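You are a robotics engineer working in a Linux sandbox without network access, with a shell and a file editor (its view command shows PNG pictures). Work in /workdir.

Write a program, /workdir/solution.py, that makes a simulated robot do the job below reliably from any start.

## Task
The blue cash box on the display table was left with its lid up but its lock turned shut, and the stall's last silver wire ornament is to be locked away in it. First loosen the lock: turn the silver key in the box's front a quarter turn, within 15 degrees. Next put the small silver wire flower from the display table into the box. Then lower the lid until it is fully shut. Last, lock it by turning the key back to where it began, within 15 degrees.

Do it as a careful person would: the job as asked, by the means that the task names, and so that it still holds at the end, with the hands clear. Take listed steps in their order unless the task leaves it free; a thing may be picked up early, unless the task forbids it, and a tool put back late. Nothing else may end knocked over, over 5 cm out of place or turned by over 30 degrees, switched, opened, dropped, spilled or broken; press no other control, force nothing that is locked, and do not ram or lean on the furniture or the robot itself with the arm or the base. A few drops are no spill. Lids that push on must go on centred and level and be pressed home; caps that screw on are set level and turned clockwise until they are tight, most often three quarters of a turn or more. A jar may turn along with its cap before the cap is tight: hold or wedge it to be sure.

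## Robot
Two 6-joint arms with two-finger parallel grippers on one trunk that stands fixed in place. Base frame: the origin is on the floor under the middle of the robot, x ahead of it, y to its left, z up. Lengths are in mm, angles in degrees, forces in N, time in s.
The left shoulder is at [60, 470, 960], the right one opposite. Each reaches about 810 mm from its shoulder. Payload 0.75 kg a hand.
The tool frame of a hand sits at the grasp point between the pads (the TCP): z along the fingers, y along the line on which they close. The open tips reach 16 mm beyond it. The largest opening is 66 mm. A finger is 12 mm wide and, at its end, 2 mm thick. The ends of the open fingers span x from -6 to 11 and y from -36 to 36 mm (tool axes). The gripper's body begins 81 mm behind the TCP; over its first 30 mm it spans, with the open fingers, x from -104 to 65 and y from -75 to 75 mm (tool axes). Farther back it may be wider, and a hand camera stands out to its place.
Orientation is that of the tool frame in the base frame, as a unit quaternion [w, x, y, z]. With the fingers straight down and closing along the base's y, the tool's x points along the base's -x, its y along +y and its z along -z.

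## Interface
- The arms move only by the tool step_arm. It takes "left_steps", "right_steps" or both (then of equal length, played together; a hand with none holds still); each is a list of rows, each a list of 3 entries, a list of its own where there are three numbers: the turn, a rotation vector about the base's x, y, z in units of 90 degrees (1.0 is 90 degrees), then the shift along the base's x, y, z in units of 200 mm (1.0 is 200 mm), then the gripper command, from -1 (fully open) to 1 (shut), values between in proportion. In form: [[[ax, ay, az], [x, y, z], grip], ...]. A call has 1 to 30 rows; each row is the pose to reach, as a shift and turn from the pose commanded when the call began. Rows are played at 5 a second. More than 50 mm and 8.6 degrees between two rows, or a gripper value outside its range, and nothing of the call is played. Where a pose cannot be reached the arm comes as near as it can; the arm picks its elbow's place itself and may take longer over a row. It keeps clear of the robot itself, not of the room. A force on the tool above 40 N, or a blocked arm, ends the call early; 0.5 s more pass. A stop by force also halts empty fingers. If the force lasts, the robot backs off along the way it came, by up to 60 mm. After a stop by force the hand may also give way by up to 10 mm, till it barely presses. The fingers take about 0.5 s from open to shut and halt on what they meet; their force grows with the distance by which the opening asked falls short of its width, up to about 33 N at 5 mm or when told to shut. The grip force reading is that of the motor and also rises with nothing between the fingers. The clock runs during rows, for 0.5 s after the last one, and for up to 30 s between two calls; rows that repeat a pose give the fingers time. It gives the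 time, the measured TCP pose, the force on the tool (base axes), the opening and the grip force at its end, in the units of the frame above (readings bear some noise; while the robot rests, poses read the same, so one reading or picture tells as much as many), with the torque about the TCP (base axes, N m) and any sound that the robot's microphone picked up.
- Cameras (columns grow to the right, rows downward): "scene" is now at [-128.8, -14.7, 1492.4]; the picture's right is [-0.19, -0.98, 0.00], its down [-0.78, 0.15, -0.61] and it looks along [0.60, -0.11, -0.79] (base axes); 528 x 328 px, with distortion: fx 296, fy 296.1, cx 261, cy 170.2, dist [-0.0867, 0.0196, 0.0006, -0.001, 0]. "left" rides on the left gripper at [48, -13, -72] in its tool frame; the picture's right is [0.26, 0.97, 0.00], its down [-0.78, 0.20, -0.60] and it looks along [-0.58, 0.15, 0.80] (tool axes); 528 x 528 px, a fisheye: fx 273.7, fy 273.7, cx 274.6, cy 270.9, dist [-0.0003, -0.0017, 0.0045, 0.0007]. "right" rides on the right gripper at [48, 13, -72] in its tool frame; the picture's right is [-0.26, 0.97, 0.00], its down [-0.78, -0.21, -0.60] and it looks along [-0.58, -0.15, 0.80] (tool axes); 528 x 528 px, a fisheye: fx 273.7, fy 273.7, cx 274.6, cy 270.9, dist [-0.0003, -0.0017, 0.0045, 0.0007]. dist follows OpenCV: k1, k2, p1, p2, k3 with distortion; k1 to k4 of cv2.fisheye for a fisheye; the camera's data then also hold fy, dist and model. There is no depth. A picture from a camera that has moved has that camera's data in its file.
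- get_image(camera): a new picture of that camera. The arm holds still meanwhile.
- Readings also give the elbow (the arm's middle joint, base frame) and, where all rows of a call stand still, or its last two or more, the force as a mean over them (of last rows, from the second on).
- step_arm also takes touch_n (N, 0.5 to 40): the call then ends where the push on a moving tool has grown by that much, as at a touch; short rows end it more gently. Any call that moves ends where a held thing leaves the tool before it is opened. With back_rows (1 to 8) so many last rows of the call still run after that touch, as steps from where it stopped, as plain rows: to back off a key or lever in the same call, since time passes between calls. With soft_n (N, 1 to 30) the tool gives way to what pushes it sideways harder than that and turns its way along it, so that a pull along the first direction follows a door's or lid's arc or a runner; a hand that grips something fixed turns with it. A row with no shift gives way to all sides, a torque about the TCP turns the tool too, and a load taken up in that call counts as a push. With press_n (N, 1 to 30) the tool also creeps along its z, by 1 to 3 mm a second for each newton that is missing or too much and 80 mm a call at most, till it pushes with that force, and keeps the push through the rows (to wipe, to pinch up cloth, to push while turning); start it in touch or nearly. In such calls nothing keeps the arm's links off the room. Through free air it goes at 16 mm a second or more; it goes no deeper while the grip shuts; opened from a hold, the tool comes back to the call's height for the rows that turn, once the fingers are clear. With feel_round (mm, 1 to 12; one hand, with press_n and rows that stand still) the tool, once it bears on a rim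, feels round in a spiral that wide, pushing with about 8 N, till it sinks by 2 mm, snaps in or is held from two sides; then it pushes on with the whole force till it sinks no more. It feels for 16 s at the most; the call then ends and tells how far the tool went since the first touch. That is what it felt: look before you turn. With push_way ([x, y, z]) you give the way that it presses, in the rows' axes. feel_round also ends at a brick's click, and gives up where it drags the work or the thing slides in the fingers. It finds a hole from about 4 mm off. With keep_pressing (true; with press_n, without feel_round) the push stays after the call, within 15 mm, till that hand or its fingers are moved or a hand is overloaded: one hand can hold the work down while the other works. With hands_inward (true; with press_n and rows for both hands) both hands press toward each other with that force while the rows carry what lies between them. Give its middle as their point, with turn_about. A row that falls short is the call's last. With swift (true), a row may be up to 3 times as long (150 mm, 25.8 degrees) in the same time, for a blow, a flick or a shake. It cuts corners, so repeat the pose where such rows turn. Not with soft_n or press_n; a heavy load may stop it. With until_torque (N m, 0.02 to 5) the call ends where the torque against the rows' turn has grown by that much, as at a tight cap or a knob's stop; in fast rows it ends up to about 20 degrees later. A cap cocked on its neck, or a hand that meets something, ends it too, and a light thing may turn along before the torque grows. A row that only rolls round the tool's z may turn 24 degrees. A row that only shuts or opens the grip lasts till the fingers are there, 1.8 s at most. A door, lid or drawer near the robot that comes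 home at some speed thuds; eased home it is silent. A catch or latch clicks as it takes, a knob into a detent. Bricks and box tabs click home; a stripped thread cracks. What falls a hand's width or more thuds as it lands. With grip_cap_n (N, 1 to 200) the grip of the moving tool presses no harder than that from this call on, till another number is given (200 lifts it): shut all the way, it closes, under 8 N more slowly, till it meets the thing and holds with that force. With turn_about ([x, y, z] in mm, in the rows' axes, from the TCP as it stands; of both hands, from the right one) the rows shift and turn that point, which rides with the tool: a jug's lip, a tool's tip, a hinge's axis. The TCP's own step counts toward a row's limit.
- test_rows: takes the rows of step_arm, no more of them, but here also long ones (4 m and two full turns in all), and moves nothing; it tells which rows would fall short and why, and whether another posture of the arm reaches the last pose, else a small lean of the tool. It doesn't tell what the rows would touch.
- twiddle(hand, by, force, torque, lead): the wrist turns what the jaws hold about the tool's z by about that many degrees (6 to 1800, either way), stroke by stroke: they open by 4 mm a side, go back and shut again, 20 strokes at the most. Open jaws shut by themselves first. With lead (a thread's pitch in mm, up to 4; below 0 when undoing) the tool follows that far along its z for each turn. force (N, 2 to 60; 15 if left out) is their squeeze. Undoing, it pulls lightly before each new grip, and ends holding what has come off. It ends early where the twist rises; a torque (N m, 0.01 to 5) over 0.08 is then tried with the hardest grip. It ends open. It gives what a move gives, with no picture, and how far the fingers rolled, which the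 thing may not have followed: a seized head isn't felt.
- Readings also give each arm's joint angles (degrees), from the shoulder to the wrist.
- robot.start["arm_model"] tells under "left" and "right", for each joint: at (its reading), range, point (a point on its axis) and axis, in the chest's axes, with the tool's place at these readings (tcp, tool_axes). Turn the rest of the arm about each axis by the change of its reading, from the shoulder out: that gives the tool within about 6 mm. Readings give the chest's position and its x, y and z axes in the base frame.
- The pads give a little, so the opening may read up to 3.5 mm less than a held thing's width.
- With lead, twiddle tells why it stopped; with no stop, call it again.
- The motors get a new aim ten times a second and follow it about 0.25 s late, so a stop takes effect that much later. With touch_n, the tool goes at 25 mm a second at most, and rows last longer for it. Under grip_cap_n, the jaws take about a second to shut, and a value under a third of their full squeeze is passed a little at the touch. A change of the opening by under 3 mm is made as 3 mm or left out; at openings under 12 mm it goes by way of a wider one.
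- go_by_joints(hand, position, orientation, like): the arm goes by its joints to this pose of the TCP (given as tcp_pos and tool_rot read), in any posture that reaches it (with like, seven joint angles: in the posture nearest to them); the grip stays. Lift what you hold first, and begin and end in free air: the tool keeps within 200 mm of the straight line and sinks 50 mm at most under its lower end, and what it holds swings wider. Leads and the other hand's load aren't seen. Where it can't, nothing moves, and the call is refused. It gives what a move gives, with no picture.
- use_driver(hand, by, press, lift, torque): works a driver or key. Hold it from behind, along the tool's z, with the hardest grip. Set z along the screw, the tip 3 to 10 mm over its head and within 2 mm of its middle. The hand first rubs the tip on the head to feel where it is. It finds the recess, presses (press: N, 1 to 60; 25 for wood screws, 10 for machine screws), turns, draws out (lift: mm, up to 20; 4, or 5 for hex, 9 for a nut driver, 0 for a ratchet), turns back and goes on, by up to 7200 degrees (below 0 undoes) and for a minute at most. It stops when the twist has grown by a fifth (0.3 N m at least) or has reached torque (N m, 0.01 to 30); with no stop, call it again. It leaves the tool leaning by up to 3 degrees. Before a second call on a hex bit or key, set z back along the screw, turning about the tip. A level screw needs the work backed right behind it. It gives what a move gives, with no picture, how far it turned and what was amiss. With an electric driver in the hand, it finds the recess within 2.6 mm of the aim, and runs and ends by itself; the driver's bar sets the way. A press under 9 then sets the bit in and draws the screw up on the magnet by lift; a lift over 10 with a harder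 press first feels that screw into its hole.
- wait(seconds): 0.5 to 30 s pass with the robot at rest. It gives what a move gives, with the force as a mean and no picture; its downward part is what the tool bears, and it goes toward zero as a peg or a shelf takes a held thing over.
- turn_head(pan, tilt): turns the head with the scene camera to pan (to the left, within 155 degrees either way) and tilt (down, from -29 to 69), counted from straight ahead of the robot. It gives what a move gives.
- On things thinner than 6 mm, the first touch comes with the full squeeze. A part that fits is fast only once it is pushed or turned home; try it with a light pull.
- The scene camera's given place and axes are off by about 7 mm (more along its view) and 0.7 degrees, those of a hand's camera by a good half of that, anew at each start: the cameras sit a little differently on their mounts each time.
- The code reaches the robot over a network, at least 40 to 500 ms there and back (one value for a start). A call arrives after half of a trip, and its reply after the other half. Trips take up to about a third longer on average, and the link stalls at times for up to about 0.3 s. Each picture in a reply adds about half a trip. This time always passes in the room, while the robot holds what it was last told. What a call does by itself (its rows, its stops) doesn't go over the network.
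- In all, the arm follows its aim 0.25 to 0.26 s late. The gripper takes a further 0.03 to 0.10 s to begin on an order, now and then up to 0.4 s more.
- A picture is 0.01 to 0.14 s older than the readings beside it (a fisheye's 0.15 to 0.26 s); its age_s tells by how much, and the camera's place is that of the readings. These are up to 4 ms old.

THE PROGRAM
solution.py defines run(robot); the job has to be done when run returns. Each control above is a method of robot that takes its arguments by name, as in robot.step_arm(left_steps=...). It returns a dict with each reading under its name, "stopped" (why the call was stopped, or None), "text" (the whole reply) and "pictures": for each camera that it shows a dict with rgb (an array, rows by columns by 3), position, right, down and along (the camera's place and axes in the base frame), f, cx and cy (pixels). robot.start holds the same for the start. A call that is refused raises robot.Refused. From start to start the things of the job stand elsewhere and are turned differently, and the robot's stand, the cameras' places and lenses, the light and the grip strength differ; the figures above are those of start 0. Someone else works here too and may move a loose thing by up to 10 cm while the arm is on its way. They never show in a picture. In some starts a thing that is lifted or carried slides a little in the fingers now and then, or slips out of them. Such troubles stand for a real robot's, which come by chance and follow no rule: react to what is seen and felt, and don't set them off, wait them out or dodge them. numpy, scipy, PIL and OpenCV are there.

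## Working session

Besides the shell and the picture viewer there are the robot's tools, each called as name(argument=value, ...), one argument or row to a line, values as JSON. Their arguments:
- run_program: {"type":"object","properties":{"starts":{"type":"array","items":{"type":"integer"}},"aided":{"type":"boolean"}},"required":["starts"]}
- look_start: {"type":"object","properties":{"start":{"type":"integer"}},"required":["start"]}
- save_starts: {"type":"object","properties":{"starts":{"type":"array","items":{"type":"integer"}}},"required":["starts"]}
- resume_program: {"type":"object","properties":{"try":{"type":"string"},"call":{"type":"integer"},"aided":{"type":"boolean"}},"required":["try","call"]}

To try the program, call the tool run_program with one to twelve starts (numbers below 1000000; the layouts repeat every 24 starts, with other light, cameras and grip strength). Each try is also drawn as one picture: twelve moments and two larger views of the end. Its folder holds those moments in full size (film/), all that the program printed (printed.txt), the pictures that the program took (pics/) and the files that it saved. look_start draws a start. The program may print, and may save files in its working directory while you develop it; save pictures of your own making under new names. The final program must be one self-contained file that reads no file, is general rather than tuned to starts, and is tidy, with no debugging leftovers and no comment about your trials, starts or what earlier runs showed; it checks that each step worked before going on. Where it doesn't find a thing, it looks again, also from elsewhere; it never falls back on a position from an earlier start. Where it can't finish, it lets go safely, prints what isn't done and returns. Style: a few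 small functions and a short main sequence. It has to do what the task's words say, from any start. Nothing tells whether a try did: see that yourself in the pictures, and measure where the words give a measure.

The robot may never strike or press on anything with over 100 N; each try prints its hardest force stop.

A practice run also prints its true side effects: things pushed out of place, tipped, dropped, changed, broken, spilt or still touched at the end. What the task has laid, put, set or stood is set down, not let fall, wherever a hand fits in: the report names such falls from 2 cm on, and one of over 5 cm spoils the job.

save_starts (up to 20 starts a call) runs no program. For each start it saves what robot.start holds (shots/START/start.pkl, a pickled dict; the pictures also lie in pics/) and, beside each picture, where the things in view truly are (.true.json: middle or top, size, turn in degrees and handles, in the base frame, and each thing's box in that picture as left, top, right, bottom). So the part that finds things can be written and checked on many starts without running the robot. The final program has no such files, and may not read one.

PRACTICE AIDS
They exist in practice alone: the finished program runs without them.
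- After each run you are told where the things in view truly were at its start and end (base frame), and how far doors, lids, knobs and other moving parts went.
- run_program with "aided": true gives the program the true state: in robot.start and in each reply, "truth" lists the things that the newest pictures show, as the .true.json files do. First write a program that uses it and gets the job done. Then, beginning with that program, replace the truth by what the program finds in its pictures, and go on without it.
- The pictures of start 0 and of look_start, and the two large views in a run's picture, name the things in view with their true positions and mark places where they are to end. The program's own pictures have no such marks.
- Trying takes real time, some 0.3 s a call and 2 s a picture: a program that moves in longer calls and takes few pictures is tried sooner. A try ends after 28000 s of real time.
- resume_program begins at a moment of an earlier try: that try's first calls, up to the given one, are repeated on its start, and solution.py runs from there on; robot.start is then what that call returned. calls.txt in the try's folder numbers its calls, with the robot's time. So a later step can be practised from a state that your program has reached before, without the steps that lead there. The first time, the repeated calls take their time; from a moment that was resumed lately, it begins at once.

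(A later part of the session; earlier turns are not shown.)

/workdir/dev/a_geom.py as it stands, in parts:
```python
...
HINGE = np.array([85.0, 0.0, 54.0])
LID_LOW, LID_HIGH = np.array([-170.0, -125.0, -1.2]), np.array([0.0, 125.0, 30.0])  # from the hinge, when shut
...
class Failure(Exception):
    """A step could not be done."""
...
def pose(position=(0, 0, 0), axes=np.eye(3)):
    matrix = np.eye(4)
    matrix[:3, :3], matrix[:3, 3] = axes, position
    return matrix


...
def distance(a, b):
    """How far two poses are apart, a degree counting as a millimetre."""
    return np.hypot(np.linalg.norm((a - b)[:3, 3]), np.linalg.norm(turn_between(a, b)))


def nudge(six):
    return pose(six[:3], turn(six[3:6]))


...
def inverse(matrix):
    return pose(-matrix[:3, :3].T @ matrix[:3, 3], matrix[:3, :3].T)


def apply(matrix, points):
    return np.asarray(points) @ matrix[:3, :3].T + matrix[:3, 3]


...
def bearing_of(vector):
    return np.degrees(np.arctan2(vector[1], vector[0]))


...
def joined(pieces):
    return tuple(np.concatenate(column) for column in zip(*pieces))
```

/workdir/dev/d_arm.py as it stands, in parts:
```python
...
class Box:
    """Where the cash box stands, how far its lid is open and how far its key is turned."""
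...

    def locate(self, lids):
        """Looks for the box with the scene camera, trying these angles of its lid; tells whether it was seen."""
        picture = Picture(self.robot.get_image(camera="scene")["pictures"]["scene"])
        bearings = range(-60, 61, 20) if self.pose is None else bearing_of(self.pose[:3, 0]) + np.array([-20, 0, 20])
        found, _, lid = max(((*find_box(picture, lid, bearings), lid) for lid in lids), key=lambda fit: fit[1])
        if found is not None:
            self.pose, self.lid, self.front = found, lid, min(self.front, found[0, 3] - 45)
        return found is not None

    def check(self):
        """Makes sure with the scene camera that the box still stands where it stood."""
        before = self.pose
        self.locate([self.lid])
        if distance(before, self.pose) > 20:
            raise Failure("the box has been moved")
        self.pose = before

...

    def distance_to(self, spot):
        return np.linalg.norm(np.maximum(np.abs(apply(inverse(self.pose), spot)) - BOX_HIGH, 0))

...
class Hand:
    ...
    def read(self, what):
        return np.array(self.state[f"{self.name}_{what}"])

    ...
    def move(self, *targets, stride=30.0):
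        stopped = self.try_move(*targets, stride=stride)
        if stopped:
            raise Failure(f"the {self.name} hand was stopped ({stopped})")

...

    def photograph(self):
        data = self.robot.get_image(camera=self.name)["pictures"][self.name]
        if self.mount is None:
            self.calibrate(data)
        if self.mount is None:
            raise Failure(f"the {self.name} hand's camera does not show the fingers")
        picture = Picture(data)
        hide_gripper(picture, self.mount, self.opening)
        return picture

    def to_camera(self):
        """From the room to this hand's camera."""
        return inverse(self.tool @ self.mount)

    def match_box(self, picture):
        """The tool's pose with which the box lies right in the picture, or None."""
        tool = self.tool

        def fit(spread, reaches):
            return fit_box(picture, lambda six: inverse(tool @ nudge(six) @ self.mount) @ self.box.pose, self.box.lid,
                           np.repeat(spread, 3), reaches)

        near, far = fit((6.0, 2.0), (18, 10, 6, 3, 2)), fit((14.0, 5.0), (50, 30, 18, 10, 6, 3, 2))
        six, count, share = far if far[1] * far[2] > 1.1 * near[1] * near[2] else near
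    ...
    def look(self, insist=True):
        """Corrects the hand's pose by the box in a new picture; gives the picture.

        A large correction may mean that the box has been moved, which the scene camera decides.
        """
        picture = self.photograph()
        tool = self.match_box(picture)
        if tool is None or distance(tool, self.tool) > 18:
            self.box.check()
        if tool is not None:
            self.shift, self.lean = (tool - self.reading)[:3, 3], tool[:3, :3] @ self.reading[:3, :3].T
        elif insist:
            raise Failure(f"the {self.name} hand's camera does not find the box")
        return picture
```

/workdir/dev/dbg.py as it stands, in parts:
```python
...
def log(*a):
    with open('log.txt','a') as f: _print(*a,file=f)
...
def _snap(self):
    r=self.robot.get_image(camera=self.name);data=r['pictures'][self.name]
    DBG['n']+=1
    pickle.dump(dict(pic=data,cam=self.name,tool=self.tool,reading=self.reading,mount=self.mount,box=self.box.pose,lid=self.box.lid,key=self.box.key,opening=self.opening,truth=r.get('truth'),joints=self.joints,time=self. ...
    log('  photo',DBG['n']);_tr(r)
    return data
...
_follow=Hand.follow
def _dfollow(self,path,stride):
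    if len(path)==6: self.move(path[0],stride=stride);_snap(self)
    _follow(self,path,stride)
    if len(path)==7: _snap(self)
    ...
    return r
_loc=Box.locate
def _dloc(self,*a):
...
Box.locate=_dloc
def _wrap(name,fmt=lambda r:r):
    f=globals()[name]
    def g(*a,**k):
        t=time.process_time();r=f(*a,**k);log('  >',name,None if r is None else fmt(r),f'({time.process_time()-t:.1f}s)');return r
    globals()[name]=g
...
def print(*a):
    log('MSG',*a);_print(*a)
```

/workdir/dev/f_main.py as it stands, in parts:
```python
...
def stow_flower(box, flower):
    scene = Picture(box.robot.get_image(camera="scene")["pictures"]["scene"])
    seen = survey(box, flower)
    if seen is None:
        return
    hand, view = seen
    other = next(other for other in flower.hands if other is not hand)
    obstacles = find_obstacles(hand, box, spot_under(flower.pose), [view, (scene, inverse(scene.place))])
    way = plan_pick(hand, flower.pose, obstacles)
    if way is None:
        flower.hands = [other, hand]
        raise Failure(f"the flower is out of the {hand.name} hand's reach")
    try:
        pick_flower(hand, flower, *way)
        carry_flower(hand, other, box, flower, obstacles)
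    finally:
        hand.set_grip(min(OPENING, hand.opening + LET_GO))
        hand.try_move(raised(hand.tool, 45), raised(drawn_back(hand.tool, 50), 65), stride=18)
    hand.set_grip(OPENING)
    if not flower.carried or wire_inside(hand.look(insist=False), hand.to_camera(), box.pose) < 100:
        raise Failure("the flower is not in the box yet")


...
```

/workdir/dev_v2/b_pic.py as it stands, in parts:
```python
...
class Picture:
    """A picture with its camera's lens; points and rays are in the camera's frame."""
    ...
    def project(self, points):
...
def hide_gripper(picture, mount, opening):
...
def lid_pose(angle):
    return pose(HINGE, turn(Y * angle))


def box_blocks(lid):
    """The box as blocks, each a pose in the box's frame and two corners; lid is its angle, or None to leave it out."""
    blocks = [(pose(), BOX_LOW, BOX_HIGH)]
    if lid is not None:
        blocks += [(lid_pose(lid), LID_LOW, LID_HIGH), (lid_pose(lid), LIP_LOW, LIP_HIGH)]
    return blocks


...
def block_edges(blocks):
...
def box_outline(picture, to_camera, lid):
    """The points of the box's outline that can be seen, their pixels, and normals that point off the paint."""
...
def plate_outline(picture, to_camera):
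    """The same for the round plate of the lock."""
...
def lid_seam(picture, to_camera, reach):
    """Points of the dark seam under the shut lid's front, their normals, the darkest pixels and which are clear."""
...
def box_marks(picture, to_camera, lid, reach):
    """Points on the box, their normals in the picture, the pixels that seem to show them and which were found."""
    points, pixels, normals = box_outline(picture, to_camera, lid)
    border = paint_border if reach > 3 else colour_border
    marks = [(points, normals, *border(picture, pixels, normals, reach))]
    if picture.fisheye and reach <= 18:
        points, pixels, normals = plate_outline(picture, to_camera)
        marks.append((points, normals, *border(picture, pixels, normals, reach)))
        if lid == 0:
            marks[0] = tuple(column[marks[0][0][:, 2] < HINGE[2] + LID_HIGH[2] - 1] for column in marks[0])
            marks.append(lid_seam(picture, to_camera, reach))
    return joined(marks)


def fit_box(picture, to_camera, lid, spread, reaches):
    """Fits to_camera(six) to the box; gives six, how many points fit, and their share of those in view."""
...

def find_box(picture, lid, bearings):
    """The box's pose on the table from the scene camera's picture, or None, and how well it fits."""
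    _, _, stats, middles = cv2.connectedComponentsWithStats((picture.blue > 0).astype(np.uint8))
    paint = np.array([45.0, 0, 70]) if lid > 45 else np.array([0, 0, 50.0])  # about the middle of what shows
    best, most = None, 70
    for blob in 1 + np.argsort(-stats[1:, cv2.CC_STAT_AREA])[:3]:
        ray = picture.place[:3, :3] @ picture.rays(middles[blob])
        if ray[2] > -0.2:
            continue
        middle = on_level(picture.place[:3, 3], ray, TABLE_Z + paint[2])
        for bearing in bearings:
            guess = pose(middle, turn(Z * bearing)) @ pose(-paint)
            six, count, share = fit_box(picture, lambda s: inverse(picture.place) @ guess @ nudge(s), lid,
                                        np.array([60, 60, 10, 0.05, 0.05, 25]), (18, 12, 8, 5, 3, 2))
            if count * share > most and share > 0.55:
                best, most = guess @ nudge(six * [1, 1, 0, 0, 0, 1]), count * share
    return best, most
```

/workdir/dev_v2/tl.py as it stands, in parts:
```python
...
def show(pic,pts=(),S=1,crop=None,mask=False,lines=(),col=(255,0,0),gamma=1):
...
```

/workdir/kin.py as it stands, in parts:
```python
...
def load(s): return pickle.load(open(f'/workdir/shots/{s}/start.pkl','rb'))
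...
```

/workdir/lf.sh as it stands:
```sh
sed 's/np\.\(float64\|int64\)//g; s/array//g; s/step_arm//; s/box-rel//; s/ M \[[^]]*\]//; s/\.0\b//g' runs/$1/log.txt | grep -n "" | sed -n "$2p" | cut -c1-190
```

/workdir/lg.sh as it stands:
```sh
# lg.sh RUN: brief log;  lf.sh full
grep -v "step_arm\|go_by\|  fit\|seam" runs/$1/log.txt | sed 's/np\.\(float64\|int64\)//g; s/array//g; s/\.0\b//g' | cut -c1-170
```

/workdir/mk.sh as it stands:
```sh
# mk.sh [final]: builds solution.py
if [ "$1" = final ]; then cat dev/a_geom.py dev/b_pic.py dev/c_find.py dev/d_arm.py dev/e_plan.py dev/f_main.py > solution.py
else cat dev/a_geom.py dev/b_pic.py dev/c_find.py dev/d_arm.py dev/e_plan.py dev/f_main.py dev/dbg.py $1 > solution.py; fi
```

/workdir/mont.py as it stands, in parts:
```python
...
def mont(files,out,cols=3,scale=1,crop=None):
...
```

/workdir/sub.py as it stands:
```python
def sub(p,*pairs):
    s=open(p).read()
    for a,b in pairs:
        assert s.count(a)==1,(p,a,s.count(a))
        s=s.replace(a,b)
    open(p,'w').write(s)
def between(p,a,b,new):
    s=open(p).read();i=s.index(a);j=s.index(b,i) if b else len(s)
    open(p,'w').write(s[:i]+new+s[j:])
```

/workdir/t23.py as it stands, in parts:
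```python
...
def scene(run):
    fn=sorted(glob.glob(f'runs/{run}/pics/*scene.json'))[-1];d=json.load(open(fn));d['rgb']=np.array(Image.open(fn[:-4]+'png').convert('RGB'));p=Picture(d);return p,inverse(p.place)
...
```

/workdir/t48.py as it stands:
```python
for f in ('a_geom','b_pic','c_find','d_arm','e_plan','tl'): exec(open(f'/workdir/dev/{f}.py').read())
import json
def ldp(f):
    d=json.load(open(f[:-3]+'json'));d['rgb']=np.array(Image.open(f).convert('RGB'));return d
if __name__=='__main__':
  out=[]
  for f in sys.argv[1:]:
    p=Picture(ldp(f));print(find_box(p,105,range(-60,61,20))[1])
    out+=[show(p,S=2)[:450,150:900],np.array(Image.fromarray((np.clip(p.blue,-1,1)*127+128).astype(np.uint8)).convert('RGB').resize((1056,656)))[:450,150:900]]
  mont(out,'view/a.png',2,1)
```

View /workdir/view/a.png

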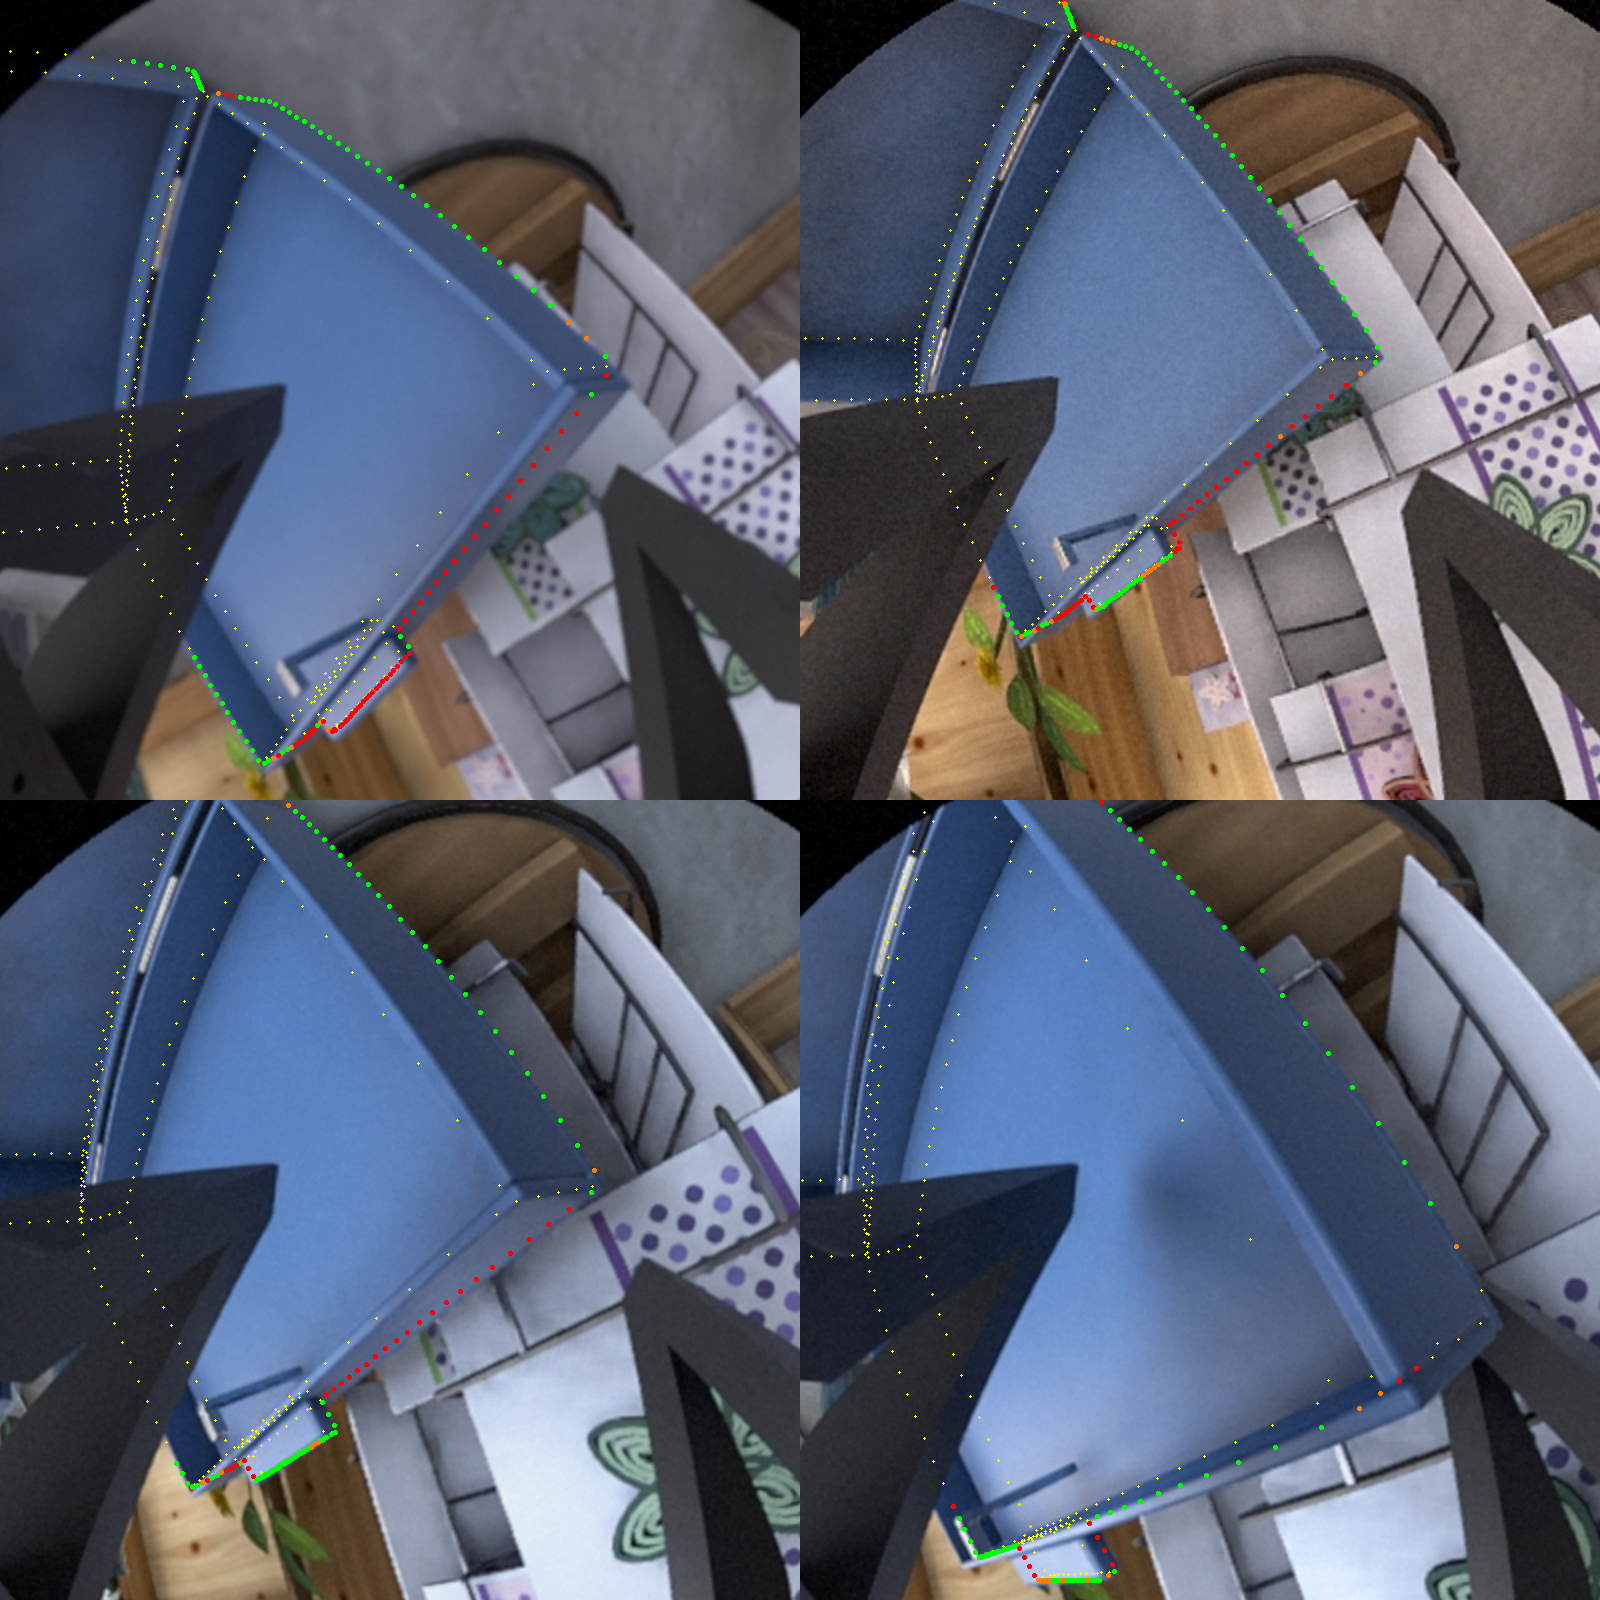

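```bash
cd /workdir && python - <<'E'
from sub import *
sub('dev/b_pic.py',('''    points, pixels, normals = box_outline(picture, to_camera, lid)
    border = paint_border if reach > 3 else colour_border
    marks = [(points, normals, *border(picture, pixels, normals, reach))]
    if picture.fisheye and reach <= 18:
        points, pixels, normals = plate_outline(picture, to_camera)
        marks.append((points, normals, *border(picture, pixels, normals, reach)))
        if lid == 0:
            marks[0] = tuple(column[marks[0][0][:, 2] < HINGE[2] + LID_HIGH[2] - 1] for column in marks[0])
            marks.append(lid_seam(picture, to_camera, reach))
    return joined(marks)
''','''    points, pixels, normals = box_outline(picture, to_camera, lid)
    close = picture.fisheye and reach <= 18
    if close:  # from near by, the face of the lid that looks up has a grey sheen
        along, _, up = apply(inverse(lid_pose(lid)), points).T
        painted = (up < LID_HIGH[2] - 1) | (lid > 0) & (along > LID_LOW[0] + 1)
        points, pixels, normals = joined([(points[painted], pixels[painted], normals[painted]),
                                          plate_outline(picture, to_camera)])
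    marks = points, normals, *(paint_border if reach > 3 else colour_border)(picture, pixels, normals, reach)
    return joined([marks, lid_seam(picture, to_camera, reach)]) if close and lid == 0 else marks
'''))
E
cat > t54.py <<'E'
import sys
D=sys.argv[1]
for f in ('a_geom','b_pic','c_find','d_arm','e_plan','tl'): exec(open(f'/workdir/{D}/{f}.py').read())
np.set_printoptions(precision=1)
for d in sorted(glob.glob('runs/019*')):
  for f in sorted(glob.glob(d+'/h*left.pkl')):
    h=pickle.load(open(f,'rb'));rel=inverse(h['box'])@h['tool']
    if h['lid']!=105 or h['key']!=90 or not(rel[0,3]>60 and rel[2,3]>200): continue
    p=Picture(h['pic']);hide_gripper(p,h['mount'],h['opening'])
    tc=lambda six:inverse(h['tool']@nudge(six)@h['mount'])@h['box']
    l=f[9:-9]
    for sp,re in (((6.,2.),(18,10,6,3,2)),((14.,5.),(50,30,18,10,6,3,2))):
        x,c,s=fit_box(p,tc,h['lid'],np.repeat(sp,3),re);l+=f' {x[:3]} {c} {s:.2f}'
    print(l)
E
python t54.py dev_v2 > o1 & python t54.py dev > o2; wait; paste -d'\n' o1 o2 | awk 'NR%2{a=$0;next}{sub(/^[^ ]* /,""); print a " || " $0}' | sed 's/  */ /g' | cut -c1-190
```

```text
start109/h27 [10.2 8.3 3.5] 91 0.71 [10.2 8.2 3.5] 90 0.70 || [10.6 7.1 4.6] 71 0.89 [ 8.5 10.7 0.3] 87 0.86
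start109/h28 [-2.2 1.2 -0.7] 91 0.68 [-1.7 0. -1.7] 87 0.65 || [-2.3 1.3 -0.6] 91 0.83 [-2.3 1.3 -0.6] 90 0.83
start114/h19 [ 1.3 -10.8 1.3] 67 0.54 [ 2. -12.4 0.4] 72 0.55 || [-2.1 -2.9 5.7] 77 0.79 [-2.6 -2.4 6. ] 77 0.79
start114/h22 [-4.3 -3.9 6. ] 75 0.60 [ -0.5 -10. 1.5] 65 0.52 || [-4.5 -1.4 6.5] 80 0.82 [-4.6 -1.1 6.6] 80 0.82
start114/h23 [-3.3 5.1 -9.3] 83 0.69 [-3.2 4.5 -9.6] 79 0.66 || [-3.3 5.2 -9.1] 72 0.83 [-3.4 5.3 -9.1] 81 0.85
start116/h16 [-7.3 3.1 0. ] 100 0.70 [-6.8 1.5 -2.2] 96 0.67 || [-6.6 0.7 -3.3] 96 0.82 [-6.6 0.7 -3.2] 96 0.82
start116/h17 [ 3. -3.9 -2. ] 89 0.66 [ 3. -3.8 -1.9] 90 0.67 || [ 3. -4.1 -2.2] 90 0.83 [ 3. -4.1 -2.1] 89 0.82
start121/h20 [-1.8 7.2 1.3] 100 0.70 [ 0.3 2.1 -0.5] 90 0.64 || [-2.6 8.4 2.1] 96 0.81 [-2.6 8.6 2.3] 97 0.82
start121/h21 [ 0.3 -3.7 -0.7] 105 0.76 [ 0.2 -3.7 -0.7] 105 0.76 || [ 0.5 -3.5 -0.5] 95 0.83 [ 0.4 -3.4 -0.4] 96 0.83
start123/h16 [-9.5 -1.5 -4.2] 94 0.68 [-8.3 -0.6 -5.2] 106 0.75 || [-8.3 -0.8 -5.7] 97 0.84 [-8.2 -0.7 -5.5] 96 0.83
start123/h17 [ 5.4 -4.3 -1.1] 109 0.69 [ 5.5 -4.3 -1. ] 109 0.69 || [ 5.4 -4.3 -1. ] 112 0.84 [ 5.5 -4.4 -1. ] 114 0.85
start124/h19 [11.2 -2. -0.4] 133 0.86 [11.4 -2.1 -0.4] 134 0.86 || [ 8.7 -0.3 0.7] 112 0.89 [ 8.6 -0.2 0.7] 112 0.89
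start124/h20 [ 2.1 -2.6 -2.6] 87 0.84 [ 2. -2.5 -2.4] 88 0.85 || [ 2.1 -2.6 -2.6] 87 0.84 [ 2. -2.5 -2.4] 88 0.85
start128/h16 [ 16. -12.2 6.9] 109 0.69 [ 16.2 -12.4 6.7] 108 0.68 || [ 15.1 -10. 8.2] 104 0.80 [ 15.9 -12. 6.9] 103 0.78
start128/h17 [-7. 5.9 -7. ] 67 0.64 [-6.4 4.2 -7.6] 78 0.66 || [-7. 5.9 -7.1] 69 0.83 [-7. 6. -7.1] 62 0.82
start129/h16 [5.3 2.2 4. ] 91 0.68 [ 7.2 -1.1 2.3] 85 0.65 || [ 7.1 -1. 2.3] 83 0.79 [ 7.7 -2. 1.8] 86 0.82
start129/h17 [ 2.4 -7.2 -3. ] 99 0.71 [ 2.8 -7.9 -3.3] 99 0.71 || [ 2.1 -7.9 -3.3] 95 0.84 [ 2.1 -8. -3.3] 94 0.83
start43/h22 [-3.4 10.6 0.8] 96 0.73 [-3.3 10.4 0.4] 96 0.73 || [-3.3 10.2 0.2] 89 0.86 [-3.2 10.4 0.5] 89 0.86
start43/h23 [-0. -2.5 -2.9] 71 0.53 [ 0.1 -2.7 -3.1] 72 0.53 || [ 0.7 -3.9 -1.1] 88 0.79 [ 0.7 -3.9 -1.1] 90 0.81
start43/h26 [-4.1 10.7 -0.3] 94 0.71 [-4.2 10.6 -0.6] 96 0.72 || [-4.4 11.1 -0. ] 90 0.87 [-4.1 10.5 -0.6] 87 0.84
start43/h27 [ 0.2 -2.1 -2.8] 68 0.50 [ 0.5 -2.7 -2.5] 70 0.52 || [ 0.8 -3.9 -0.3] 91 0.82 [ 1. -4. -0.3] 91 0.82
start43/h30 [-3.9 10.7 -0.1] 95 0.72 [-3.8 10.7 -0.1] 95 0.73 || [-4. 10.3 -0.6] 87 0.84 [-3.9 10. -0.8] 87 0.84
start43/h31 [-1.3 0.8 -4.1] 74 0.56 [ 0. -2.2 -2.8] 74 0.55 || [-2.9 4. -8.9] 83 0.78 [ 0.4 -3.4 -0.9] 88 0.79
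start53/h25 [ 6. 0.1 -7.8] 70 0.61 [ 6.2 -0.6 -8.7] 75 0.65 || [ 2.5 6. -4.2] 68 0.77 [ 0.2 10. -1.7] 69 0.78
start53/h26 [-2.4 5.8 3.9] 77 0.65 [-2.4 5.7 4. ] 78 0.66 || [-3.1 6.6 3.8] 83 0.86 [-3.1 6.6 3.8] 83 0.87
start53/h29 [ 5.5 -4.2 -11.4] 74 0.64 [ 5.6 -4.6 -11.7] 74 0.64 || [-0.5 7.7 -3.8] 68 0.77 [-0.8 8. -3.9] 70 0.79
start53/h30 [-3.6 8.4 5. ] 82 0.69 [-3.6 8.4 4.9] 82 0.69 || [-3.6 8.4 4.6] 80 0.83 [-3.8 8.6 4.3] 79 0.81
start57/h16 [5.9 1.3 1. ] 100 0.66 [11.7 -9.2 -4.4] 102 0.63 || [ 7.5 -1.1 -0.4] 96 0.76 [ 7.3 -0.7 -0.1] 94 0.75
start57/h17 [ 4.6 -8.4 -1.8] 100 0.83 [ 4.7 -7.7 -1.4] 100 0.76 || [ 4.7 -8.7 -2. ] 95 0.81 [ 4.7 -8.8 -2.1] 93 0.79
```

```bash
cd /workdir && ls runs/019_start122/pics/*scene.png | head -12; cat > t55.py <<'E'
exec(open('t48.py').read().split("if __name__")[0])
np.set_printoptions(precision=1)
fs=sorted(glob.glob('runs/019_start122/pics/*scene.png'))
out=[]
p0=None
for f in fs[4:7]:
    p=Picture(ldp(f));B,sc=find_box(p,105,(0,20,40));print(f,B[:3,3],sc)
    if p0 is None: p0=B
    for sp in ([60,60,.05,.05,.05,25],[60,60,10,.05,.05,25],[3,3,5,.05,.05,1]):
        for re in ((18,12,8,5,3,2),(8,5,3,2)):
            six,c,s=fit_box(p,lambda s:inverse(p.place)@p0@nudge(s),105,np.array(sp),re);print('   ',six,c,round(s,2))
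    out.append(show(p,p.project(apply(inverse(p.place)@B,block_edges(box_blocks(105))[0]))[::2],S=3,crop=(150,0,400,230)))
mont(out,'view/a.png',3,1)
E
python t55.py
```

```text
runs/019_start122/pics/000_scene.png
runs/019_start122/pics/005_scene.png
runs/019_start122/pics/008_scene.png
runs/019_start122/pics/032_scene.png
runs/019_start122/pics/033_scene.png
runs/019_start122/pics/070_scene.png
runs/019_start122/pics/075_scene.png
runs/019_start122/pics/080_scene.png
runs/019_start122/pics/084_scene.png
runs/019_start122/pics/089_scene.png
runs/019_start122/pics/093_scene.png
runs/019_start122/pics/097_scene.png
runs/019_start122/pics/033_scene.png [578.7  99.5 740. ] 241.31521739130437
    [-12.9   1.8  -0.   -0.    0.   -0.1] 179 0.49
    [-13.    1.8  -0.   -0.    0.   -0.1] 178 0.48
    [ -0.    0.  -18.2  -0.1   0.    0. ] 298 0.81
    [ -0.2   0.  -18.1  -0.1   0.    0. ] 297 0.81
    [ -0.3   0.  -18.   -0.1   0.    0. ] 298 0.81
    [ -0.2   0.  -18.   -0.1   0.    0. ] 296 0.8
runs/019_start122/pics/070_scene.png [578.7  99.7 740. ] 239.69836956521738
    [-12.7   1.9  -0.   -0.    0.   -0.1] 177 0.48
    [-13.    2.   -0.   -0.    0.   -0.1] 177 0.48
    [  0.1   0.1 -18.2  -0.1   0.   -0. ] 297 0.81
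    [  0.1   0.1 -18.3  -0.1   0.   -0. ] 296 0.8
    [ -0.    0.1 -18.2  -0.1   0.   -0. ] 296 0.8
    [ -0.1   0.1 -18.1  -0.1   0.   -0. ] 296 0.8
runs/019_start122/pics/075_scene.png [603.3 104.2 740. ] 138.55393586005832
    [-26.7   0.6  -0.   -0.    0.    0.3] 160 0.44
    [-26.5   0.6  -0.   -0.    0.    0.3] 161 0.44
    [ 25.1  -4.3 -33.5  -0.    0.    2. ] 215 0.63
    [ 25.1  -4.3 -33.4  -0.    0.    2. ] 218 0.64
    [  2.1  -0.5 -19.1  -0.   -0.    0.2] 230 0.62
    [  2.2  -0.5 -19.2  -0.   -0.    0.2] 232 0.63
```

View /workdir/view/a.png

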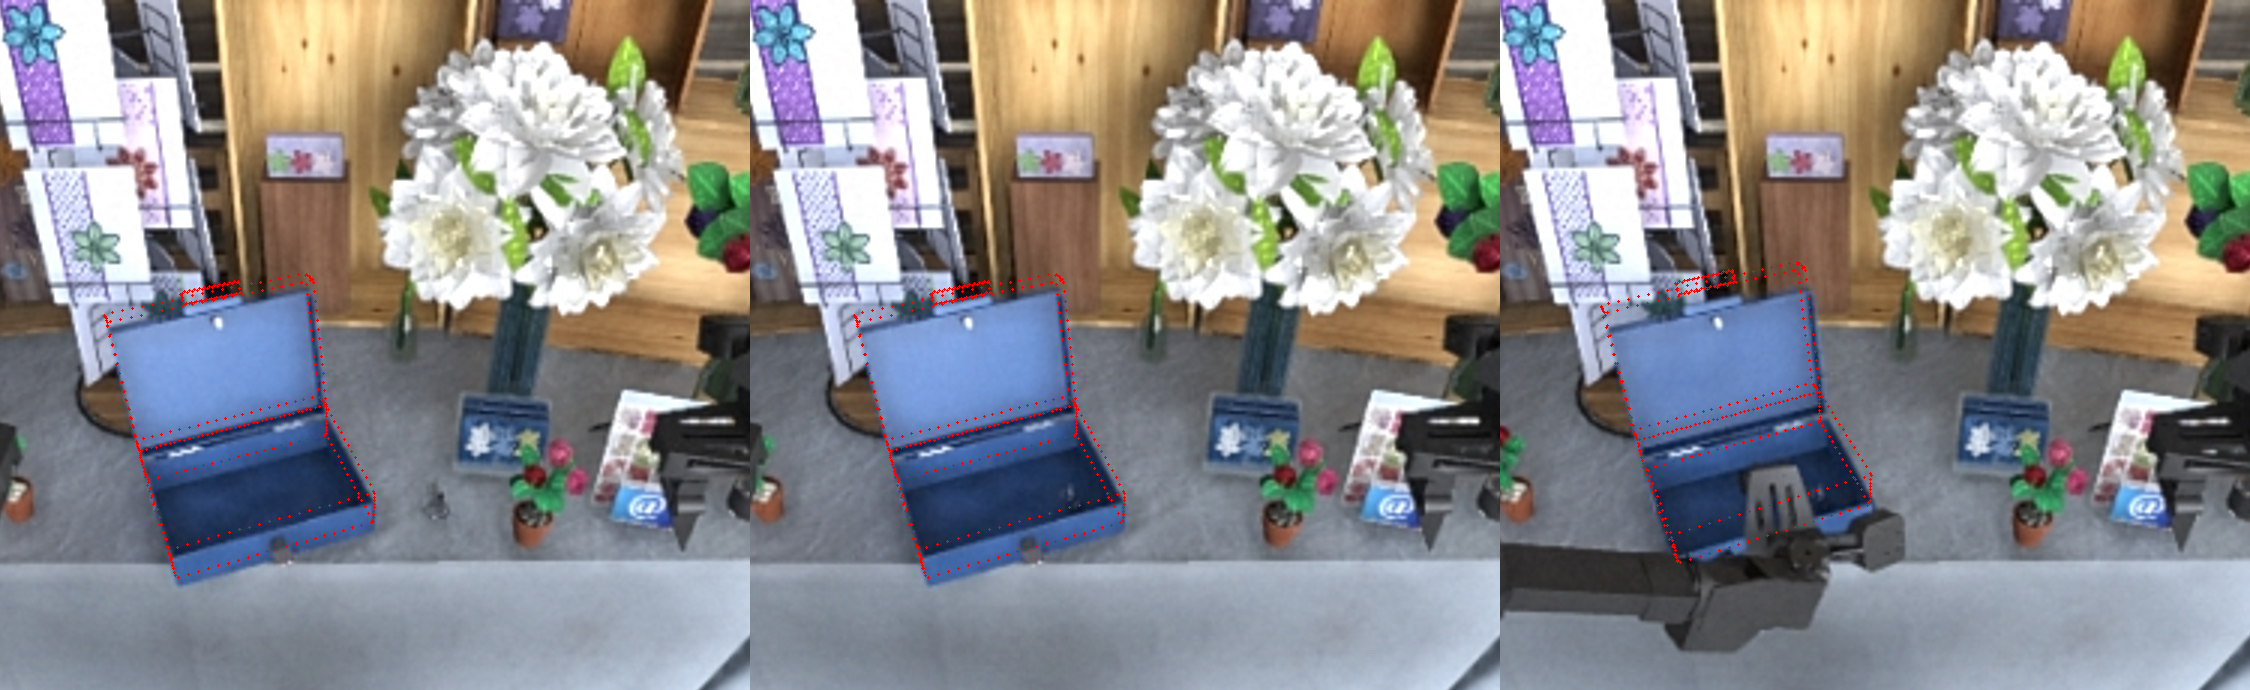

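```bash
cd /workdir && python - <<'E'
from sub import *
between('dev/d_arm.py','    def locate(self, lids):','    def distance_to','''    def photograph(self):
        return Picture(self.robot.get_image(camera="scene")["pictures"]["scene"])

    def search(self):
        """Finds the box and the angle of its lid with the scene camera."""
        for pan, tilt in ((0, 48), (20, 54), (-20, 54), (0, 35), (45, 48), (-45, 48)):
            self.robot.turn_head(pan=pan, tilt=tilt)
            picture = self.photograph()
            found, _, lid = max(((*find_box(picture, lid), lid) for lid in self.possible_lids), key=lambda fit: fit[1])
            if found is not None:
                self.pose, self.lid, self.front = found, lid, min(self.front, found[0, 3] - 45)
                return
        raise Failure("the box is nowhere to be seen")

    def has_moved(self):
        """Tells whether the box now fits the scene camera's picture much better elsewhere."""
        picture = self.photograph()
        _, count, share = fit_box(picture, lambda six: inverse(picture.place) @ self.pose @ nudge(six), self.lid,
                                  np.array([1, 1, 10, 0.05, 0.05, 0.5]), (8, 5, 3, 2))
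        found, fit = find_box(picture, self.lid)
        return found is not None and fit > 1.5 * count * share

''')
sub('dev/d_arm.py',('''        if tool is None or distance(tool, self.tool) > 18:
            self.box.check()
''','''        if (tool is None or distance(tool, self.tool) > 18) and self.box.has_moved():
            raise Failure("the box has been moved")
'''))
sub('dev/b_pic.py',('def find_box(picture, lid, bearings):','def find_box(picture, lid):'),('for bearing in bearings:','for bearing in range(-60, 61, 20):'))
sub('dev/f_main.py',('scene = Picture(box.robot.get_image(camera="scene")["pictures"]["scene"])','scene = box.photograph()'))
between('dev/dbg.py','_loc=Box.locate','def _wrap','''_loc=Box.search
def _dloc(self):
    t=time.process_time();_loc(self);log('  locate',self.pose[:3,3],round(bearing_of(self.pose[:3,0]),1),self.lid,f'({time.process_time()-t:.1f}s)')
Box.search=_dloc
_hm=Box.has_moved
def _dhm(self):
    r=_hm(self);log('  has_moved',r);return r
Box.has_moved=_dhm
''')
sub('dev/dbg.py',("    if len(path)==6: self.move(path[0],stride=stride);_snap(self)\n","    if len(path)==6: _follow(self,path[:1],stride);_snap(self)\n"))
E
cat > t56.py <<'E'
exec(open('t48.py').read().split("if __name__")[0])
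np.set_printoptions(precision=1)
for d in sorted(glob.glob('runs/019*'))[int(sys.argv[1])::2]:
    fs=sorted(glob.glob(d+'/pics/*scene.png'))[1:5]
    p0=None
    for f in fs:
        p=Picture(ldp(f));t=time.time();B,sc=find_box(p,105);t=time.time()-t
        if p0 is None: p0=B
        six,c,s=fit_box(p,lambda s:inverse(p.place)@p0@nudge(s),105,np.array([1,1,10,.05,.05,.5]),(8,5,3,2))
        print(f[9:-10],B is not None and B[:2,3],round(sc),'old',six[:3],round(c*s),'MOVED' if B is not None and sc>1.5*c*s else '',round(t,1))
E
python t56.py 0 > o1 & python t56.py 1 > o2; wait; cat o1 o2
```

```text
start109/pics/005 [589.6 147.6] 236 old [  0.1   0.1 -15.4] 238  1.6
start109/pics/032 [589.9 147. ] 240 old [ -0.1  -0.6 -15.3] 243  1.6
start109/pics/033 [589.8 147. ] 240 old [ -0.   -0.5 -15.3] 236  1.6
start109/pics/061 [589.6 147. ] 241 old [ -0.   -0.6 -15.4] 243  1.5
start116/pics/005 [603.8 135.7] 173 old [ -0.    0.1 -14.5] 172  1.4
start116/pics/008 [610.5 137.5] 92 old [  1.5  -0.3 -14.7] 91  1.2
start116/pics/031 [603.3 135.9] 179 old [ -0.1   0.3 -14.5] 180  1.1
start116/pics/032 [603.2 135.8] 172 old [ -0.4   0.4 -14.3] 171  1.3
start122/pics/005 [579.3  99.6] 241 old [ -0.    0.  -18.7] 239  1.5
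start122/pics/008 [577.5  99.2] 215 old [ -0.8   0.1 -17.8] 218  1.6
start122/pics/032 [578.6  99.6] 241 old [ -0.4   0.1 -18.6] 238  1.6
start122/pics/033 [578.7  99.5] 241 old [ -0.4   0.1 -18.4] 240  1.7
start124/pics/005 [594.4  75.8] 184 old [ 0.1 -0.  -9.2] 181  1.8
start124/pics/014 [627.1  25.6] 188 old [-0.6 -3.1  0. ] 15 MOVED 1.6
start124/pics/021 [627.9  25.4] 180 old [-1.6 -3.8  0.6] 14 MOVED 1.7
start124/pics/024 [631.7  25.6] 126 old [ 0.2 -1.9  0.6] 9 MOVED 1.8
start129/pics/005 [603.4 103. ] 284 old [0. 0. 4.] 282  1.6
start129/pics/031 [604.3 102.8] 284 old [ 0.4 -0.4  3.6] 285  1.7
start129/pics/032 [604.2 102.8] 282 old [ 0.3 -0.4  3.6] 284  1.5
start129/pics/071 [603.9 102.4] 270 old [ 0.1 -0.8  3.6] 272  1.5
start53/pics/004 [593.3 160.5] 249 old [  0.1   0.  -15.9] 248  1.4
start53/pics/013 [622.4 205. ] 188 old [ 1.2  6.6 10. ] 17 MOVED 1.6
start53/pics/020 [622.8 205.1] 198 old [1.5 7.3 8.7] 23 MOVED 1.4
start53/pics/046 [622.5 205. ] 196 old [1.8 7.9 8.8] 19 MOVED 1.3
start114/pics/005 [592.5  94.1] 277 old [-0.  -0.  -5.6] 275  1.6
start114/pics/014 [622.7  89.2] 207 old [ 3.2 -7.3  7.6] 93 MOVED 1.6
start114/pics/021 [621.5  89. ] 216 old [ 5.5 -8.5  7.1] 99 MOVED 1.6
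start114/pics/024 [629.5  89.6] 153 old [ 1.9 -6.4  9.1] 72 MOVED 1.5
start121/pics/004 [568.4 123.4] 183 old [ -0.   -0.1 -14. ] 179  1.4
start121/pics/016 [602.5  76.1] 242 old [ 0.2 -6.1  1.5] 25 MOVED 1.3
start121/pics/023 [602.4  76.2] 225 old [-1.8 -6.1  1.8] 28 MOVED 1.3
start121/pics/052 [604.9  69. ] 208 old [-1.6 -5.7  2.2] 24 MOVED 1.5
start123/pics/005 [573.8  64.1] 153 old [-0.1  0.1 -0.4] 152  1.5
start123/pics/008 [580.4  64.2] 109 old [ 1.2 -0.9 -1.2] 97  1.7
start123/pics/031 [574.7  63.3] 151 old [ 0.3 -0.9 -0.9] 149  1.6
start123/pics/032 [574.4  63.4] 147 old [ 0.1 -0.7 -0.5] 146  1.8
start128/pics/005 [592.   94.8] 213 old [0.  0.  3.2] 212  1.7
start128/pics/032 [592.1  94.8] 216 old [-0.   0.1  2.7] 212  1.7
start128/pics/033 [591.6  94.8] 218 old [-0.2  0.1  2.8] 213  1.8
start128/pics/071 [591.9  94.8] 220 old [-0.1  0.1  2.7] 215  1.7
start43/pics/005 [576.9 144.1] 260 old [ 0.   0.  -3.4] 263  1.7
start43/pics/031 [576.3 143.5] 266 old [-0.5 -0.4 -2.9] 268  1.6
start43/pics/032 [576.5 143.5] 256 old [-0.6 -0.4 -2.8] 248  1.6
start43/pics/060 [576.1 143.4] 270 old [-0.8 -0.4 -2.7] 265  1.4
start57/pics/005 [603.6 108.7] 250 old [ 0.1  0.  -0.5] 247  1.6
start57/pics/031 [603.  108.1] 247 old [-0.5 -0.4 -0.6] 247  1.6
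start57/pics/032 [603.5 108.2] 247 old [-0.2 -0.5 -0.7] 247  1.3
start57/pics/070 [604.4 108.5] 242 old [ 0.3 -0.4 -1.2] 240  1.3
```

```bash
cd /workdir && sh lg.sh 019_start109 | sed -n '8,75p' | cut -c1-200; echo; grep -h "stopped in\|thud" runs/019*/log.txt | cut -c1-200; for d in runs/019*; do echo $d $(grep -h "plan_release\|plan_aside" $d/log.txt | sed 's/np.float64//; s/array//; s/(\[[^]]*\])//; s/  */ /g'); done
```

```text
    TRUTH {'ox key': [0], 'flower': [[557, -111, 762], 89, 0], 'sh box': [[586, 145, 768], -70, 0], 'ox lid': [105], ' roses': [[585, 459, 813], -90, 0]}
  photo 4
    TRUTH {'ox key': [0], 'flower': [[557, -111, 762], 89, 0], 'sh box': [[586, 145, 768], -70, 0], 'ox lid': [105], ' roses': [[585, 459, 813], -90, 0]}
  locate True (([589.9, 147. , 740. ]), (20.1)) 105
  photo 5
    TRUTH {'ox key': [89], 'flower': [[557, -111, 762], 89, 0], 'sh box': [[586, 145, 768], -70, 0], 'ox lid': [105], ' roses': [[585, 459, 813], -90, 0]}
  > find_flower (([ 559.6, -111. ,  740. ]), 90, 1, 0.85) (2.0s)
  photo 6
    TRUTH {'ox key': [89], 'flower': [[557, -111, 762], 89, 0], 'sh box': [[586, 145, 768], -70, 0], 'ox lid': [105], ' roses': [[538, -200, 814], -90, 0]}
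  clutter 1452 3
  > plan_pick [-32.  42.  66.] (0.3s)
  photo 7
    TRUTH {'ox key': [89], 'flower': [[557, -111, 762], 89, 0], 'sh box': [[586, 145, 768], -70, 0], 'ox lid': [105], ' roses': [[538, -200, 814], -90, 0]}
  > find_flower (([ 556.2, -108.5,  746. ]), 90, 1, 0.83) (0.2s)
  photo 8
    TRUTH {'ox key': [89], 'flower': [[557, -111, 762], 89, 0], 'sh box': [[586, 145, 768], -70, 0], 'ox lid': [105], ' roses': [[538, -200, 814], -90, 0]}
  > find_flower (([ 558.7, -109. ,  743. ]), 90, 1, 0.86) (0.2s)
  photo 9
    TRUTH {'ox key': [89], 'flower': [[557, -111, 762], 89, 0], 'sh box': [[586, 145, 768], -70, 0], 'ox lid': [105], ' roses': [[538, -200, 814], -90, 0]}
  > find_flower (([ 558.7, -108. ,  743. ]), 90, 1, 0.87) (0.3s)
  > plan_release (([574.3,  48. , 793.2]), 36, 39, (20.5)) (2.3s)
  > plan_aside 8 (6.2s)
  photo 10
    TRUTH {'ox key': [89], 'flower': [[537, -63, 763], 158, 1], 'sh box': [[586, 145, 768], -70, 0], 'ox lid': [105], ' roses': [[538, -200, 814], -90, 0]}
MSG Putting the flower in: the flower is not in the box yet
  locate True (([589.8, 147. , 740. ]), (20.1)) 105
  photo 11
    TRUTH {'ox key': [89], 'flower': [[537, -62, 762], 158, 0], 'sh box': [[586, 145, 768], -70, 0], 'ox lid': [105], ' roses': [[538, -200, 814], -90, 0]}
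  > find_flower (([540.6, -61. , 740. ]), 161, 1, 0.77) (2.2s)
  photo 12
    TRUTH {'ox key': [89], 'flower': [[537, -62, 762], 158, 0], 'sh box': [[586, 145, 768], -70, 0], 'ox lid': [105], ' roses': [[538, -200, 814], -90, 0]}
  clutter 1066 3
  > plan_pick [-28.   42.   43.4] (0.3s)
  photo 13
    TRUTH {'ox key': [89], 'flower': [[540, -67, 762], 158, 0], 'sh box': [[586, 145, 768], -70, 0], 'ox lid': [105], ' roses': [[538, -200, 814], -90, 0]}
  > find_flower (([549.3, -49.6, 752. ]), 161, 1, 0.85) (0.2s)
  photo 14
    TRUTH {'ox key': [89], 'flower': [[583, -131, 762], 156, 0], 'sh box': [[586, 145, 768], -70, 0], 'ox lid': [105], ' roses': [[538, -200, 814], -90, 0]}
      like 0.28
      like 0.29
      like 0.29
      like 0.31
      like 0.31
      like 0.29
      like 0.24
      like 0.27
      like 0.24
  > find_flower None (0.2s)
MSG Putting the flower in: the flower is not where it was
  locate True (([590. , 147.1, 740. ]), (20.1)) 105
  photo 15
    TRUTH {'ox key': [89], 'flower': [[583, -131, 762], 156, 0], 'sh box': [[586, 145, 768], -70, 0], 'ox lid': [105], ' roses': [[538, -200, 814], -90, 0]}
  > find_flower (([ 587.3, -129.6,  740. ]), 150, 1, 0.78) (2.4s)
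  clutter 2130 2
  > plan_pick None (0.3s)
MSG Putting the flower in: the flower is out of the left hand's reach
  locate True (([589.8, 147. , 740. ]), (20.1)) 105
  photo 16
    TRUTH {'ox key': [89], 'flower': [[583, -131, 762], 156, 0], 'sh box': [[586, 145, 768], -70, 0], 'ox lid': [105], ' roses': [[538, -200, 814], -90, 0]}
  > find_flower (([ 586.3, -130.6,  740. ]), 157, 1, 0.78) (2.0s)
  photo 17
    TRUTH {'ox key': [89], 'flower': [[583, -131, 762], 156, 0], 'sh box': [[586, 145, 768], -70, 0], 'ox lid': [105], ' roses': [[538, -200, 814], -90, 0]}
  clutter 1458 3
  > plan_pick [-32.   42.   43.4] (0.7s)
  photo 18
    TRUTH {'ox key': [89], 'flower': [[583, -131, 762], 156, 0], 'sh box': [[586, 145, 768], -70, 0], 'ox lid': [105], ' roses': [[538, -200, 814], -90, 0]}
  > find_flower (([ 580.2, -127.2,  749. ]), 154, 1, 0.84) (0.2s)
  photo 19

  [188.9] l step_arm  box-rel [-88.4  23.7  86. ] q [ 53.  44.  90. -76.  56.  34.] w 66.0 0.0 F [-9. 11.  6.] M [ 0.1 -0.   0.3]  ['heard: thud']
  [102.4] l step_arm  box-rel [133.3  89.3 196.2] q [ 32.  51.  40. -27.  60. -19.] w 66.0 0.2 F [-29.  19.  -5.] M [-0.1 -0.3 -0.2] stopped in row 4 (left hand): the force on the tool passed its limi
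  [150.2] l step_arm  box-rel [144.1  98.8 199.5] q [ 12.  51.  41.   2.  49. -48.] w 66.0 0.1 F [-20.   3.  -4.] M [ 0.  -0.3  0. ] stopped in row 4 (left hand): the force on the tool passed its limi
MSG Shutting the lid: the left hand was stopped (stopped in row 4 (left hand): the force on the tool passed its limit at 40 N (the readings are from after the stop); the commanded pose is now the meas
  [183.7] l step_arm  box-rel [-88.5  23.5  87.2] q [ 46.  39. 102. -98.  46.  45.] w 66.0 0.1 F [-8. 10.  8.] M [-0.2  0.3 -0.1]  ['heard: thud', 'stops so far: 1, the hardest at 40 N']
  [122.3] l step_arm  box-rel [-89.8  24.5  86.2] q [ 56.  48.  82. -74.  56.  30.] w 66.0 0.0 F [-6.  8.  7.] M [ 0.1 -0.   0.3]  ['heard: thud']
runs/019_start109 > plan_release (, 36, 39, (20.5)) (2.3s) > plan_aside 8 (6.2s) > plan_release (, 38, 43, (14.5)) (2.1s)
runs/019_start114 > plan_release (, 30, 43, (8.5)) (2.6s)
runs/019_start116 > plan_release (, 37, 41, (8.5)) (2.8s)
runs/019_start121 > plan_release (, 30, 49, (1.0)) (1.8s)
runs/019_start122 > plan_release (, 30, 48, (1.0)) (1.7s)
runs/019_start123 > plan_release (, 33, 56, (1.0)) (1.7s)
runs/019_start124 > plan_release (, 26, 64, (1.0)) (1.2s)
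runs/019_start128 > plan_release (, 29, 50, (4.0)) (2.3s)
runs/019_start129 > plan_release (, 31, 46, (4.0)) (2.2s)
runs/019_start43 > plan_release (, 36, 41, (22.0)) (3.1s) > plan_aside 8 (5.8s) > plan_release (, 22, 48, (1.0)) (0.9s)
runs/019_start53 > plan_release (, -7, 43, inf) (0.5s) > plan_aside -16 (5.2s) > plan_release (, 20, 42, (1.0)) (1.7s)
runs/019_start57 > plan_release (, 33, 46, (1.0)) (3.3s)
```

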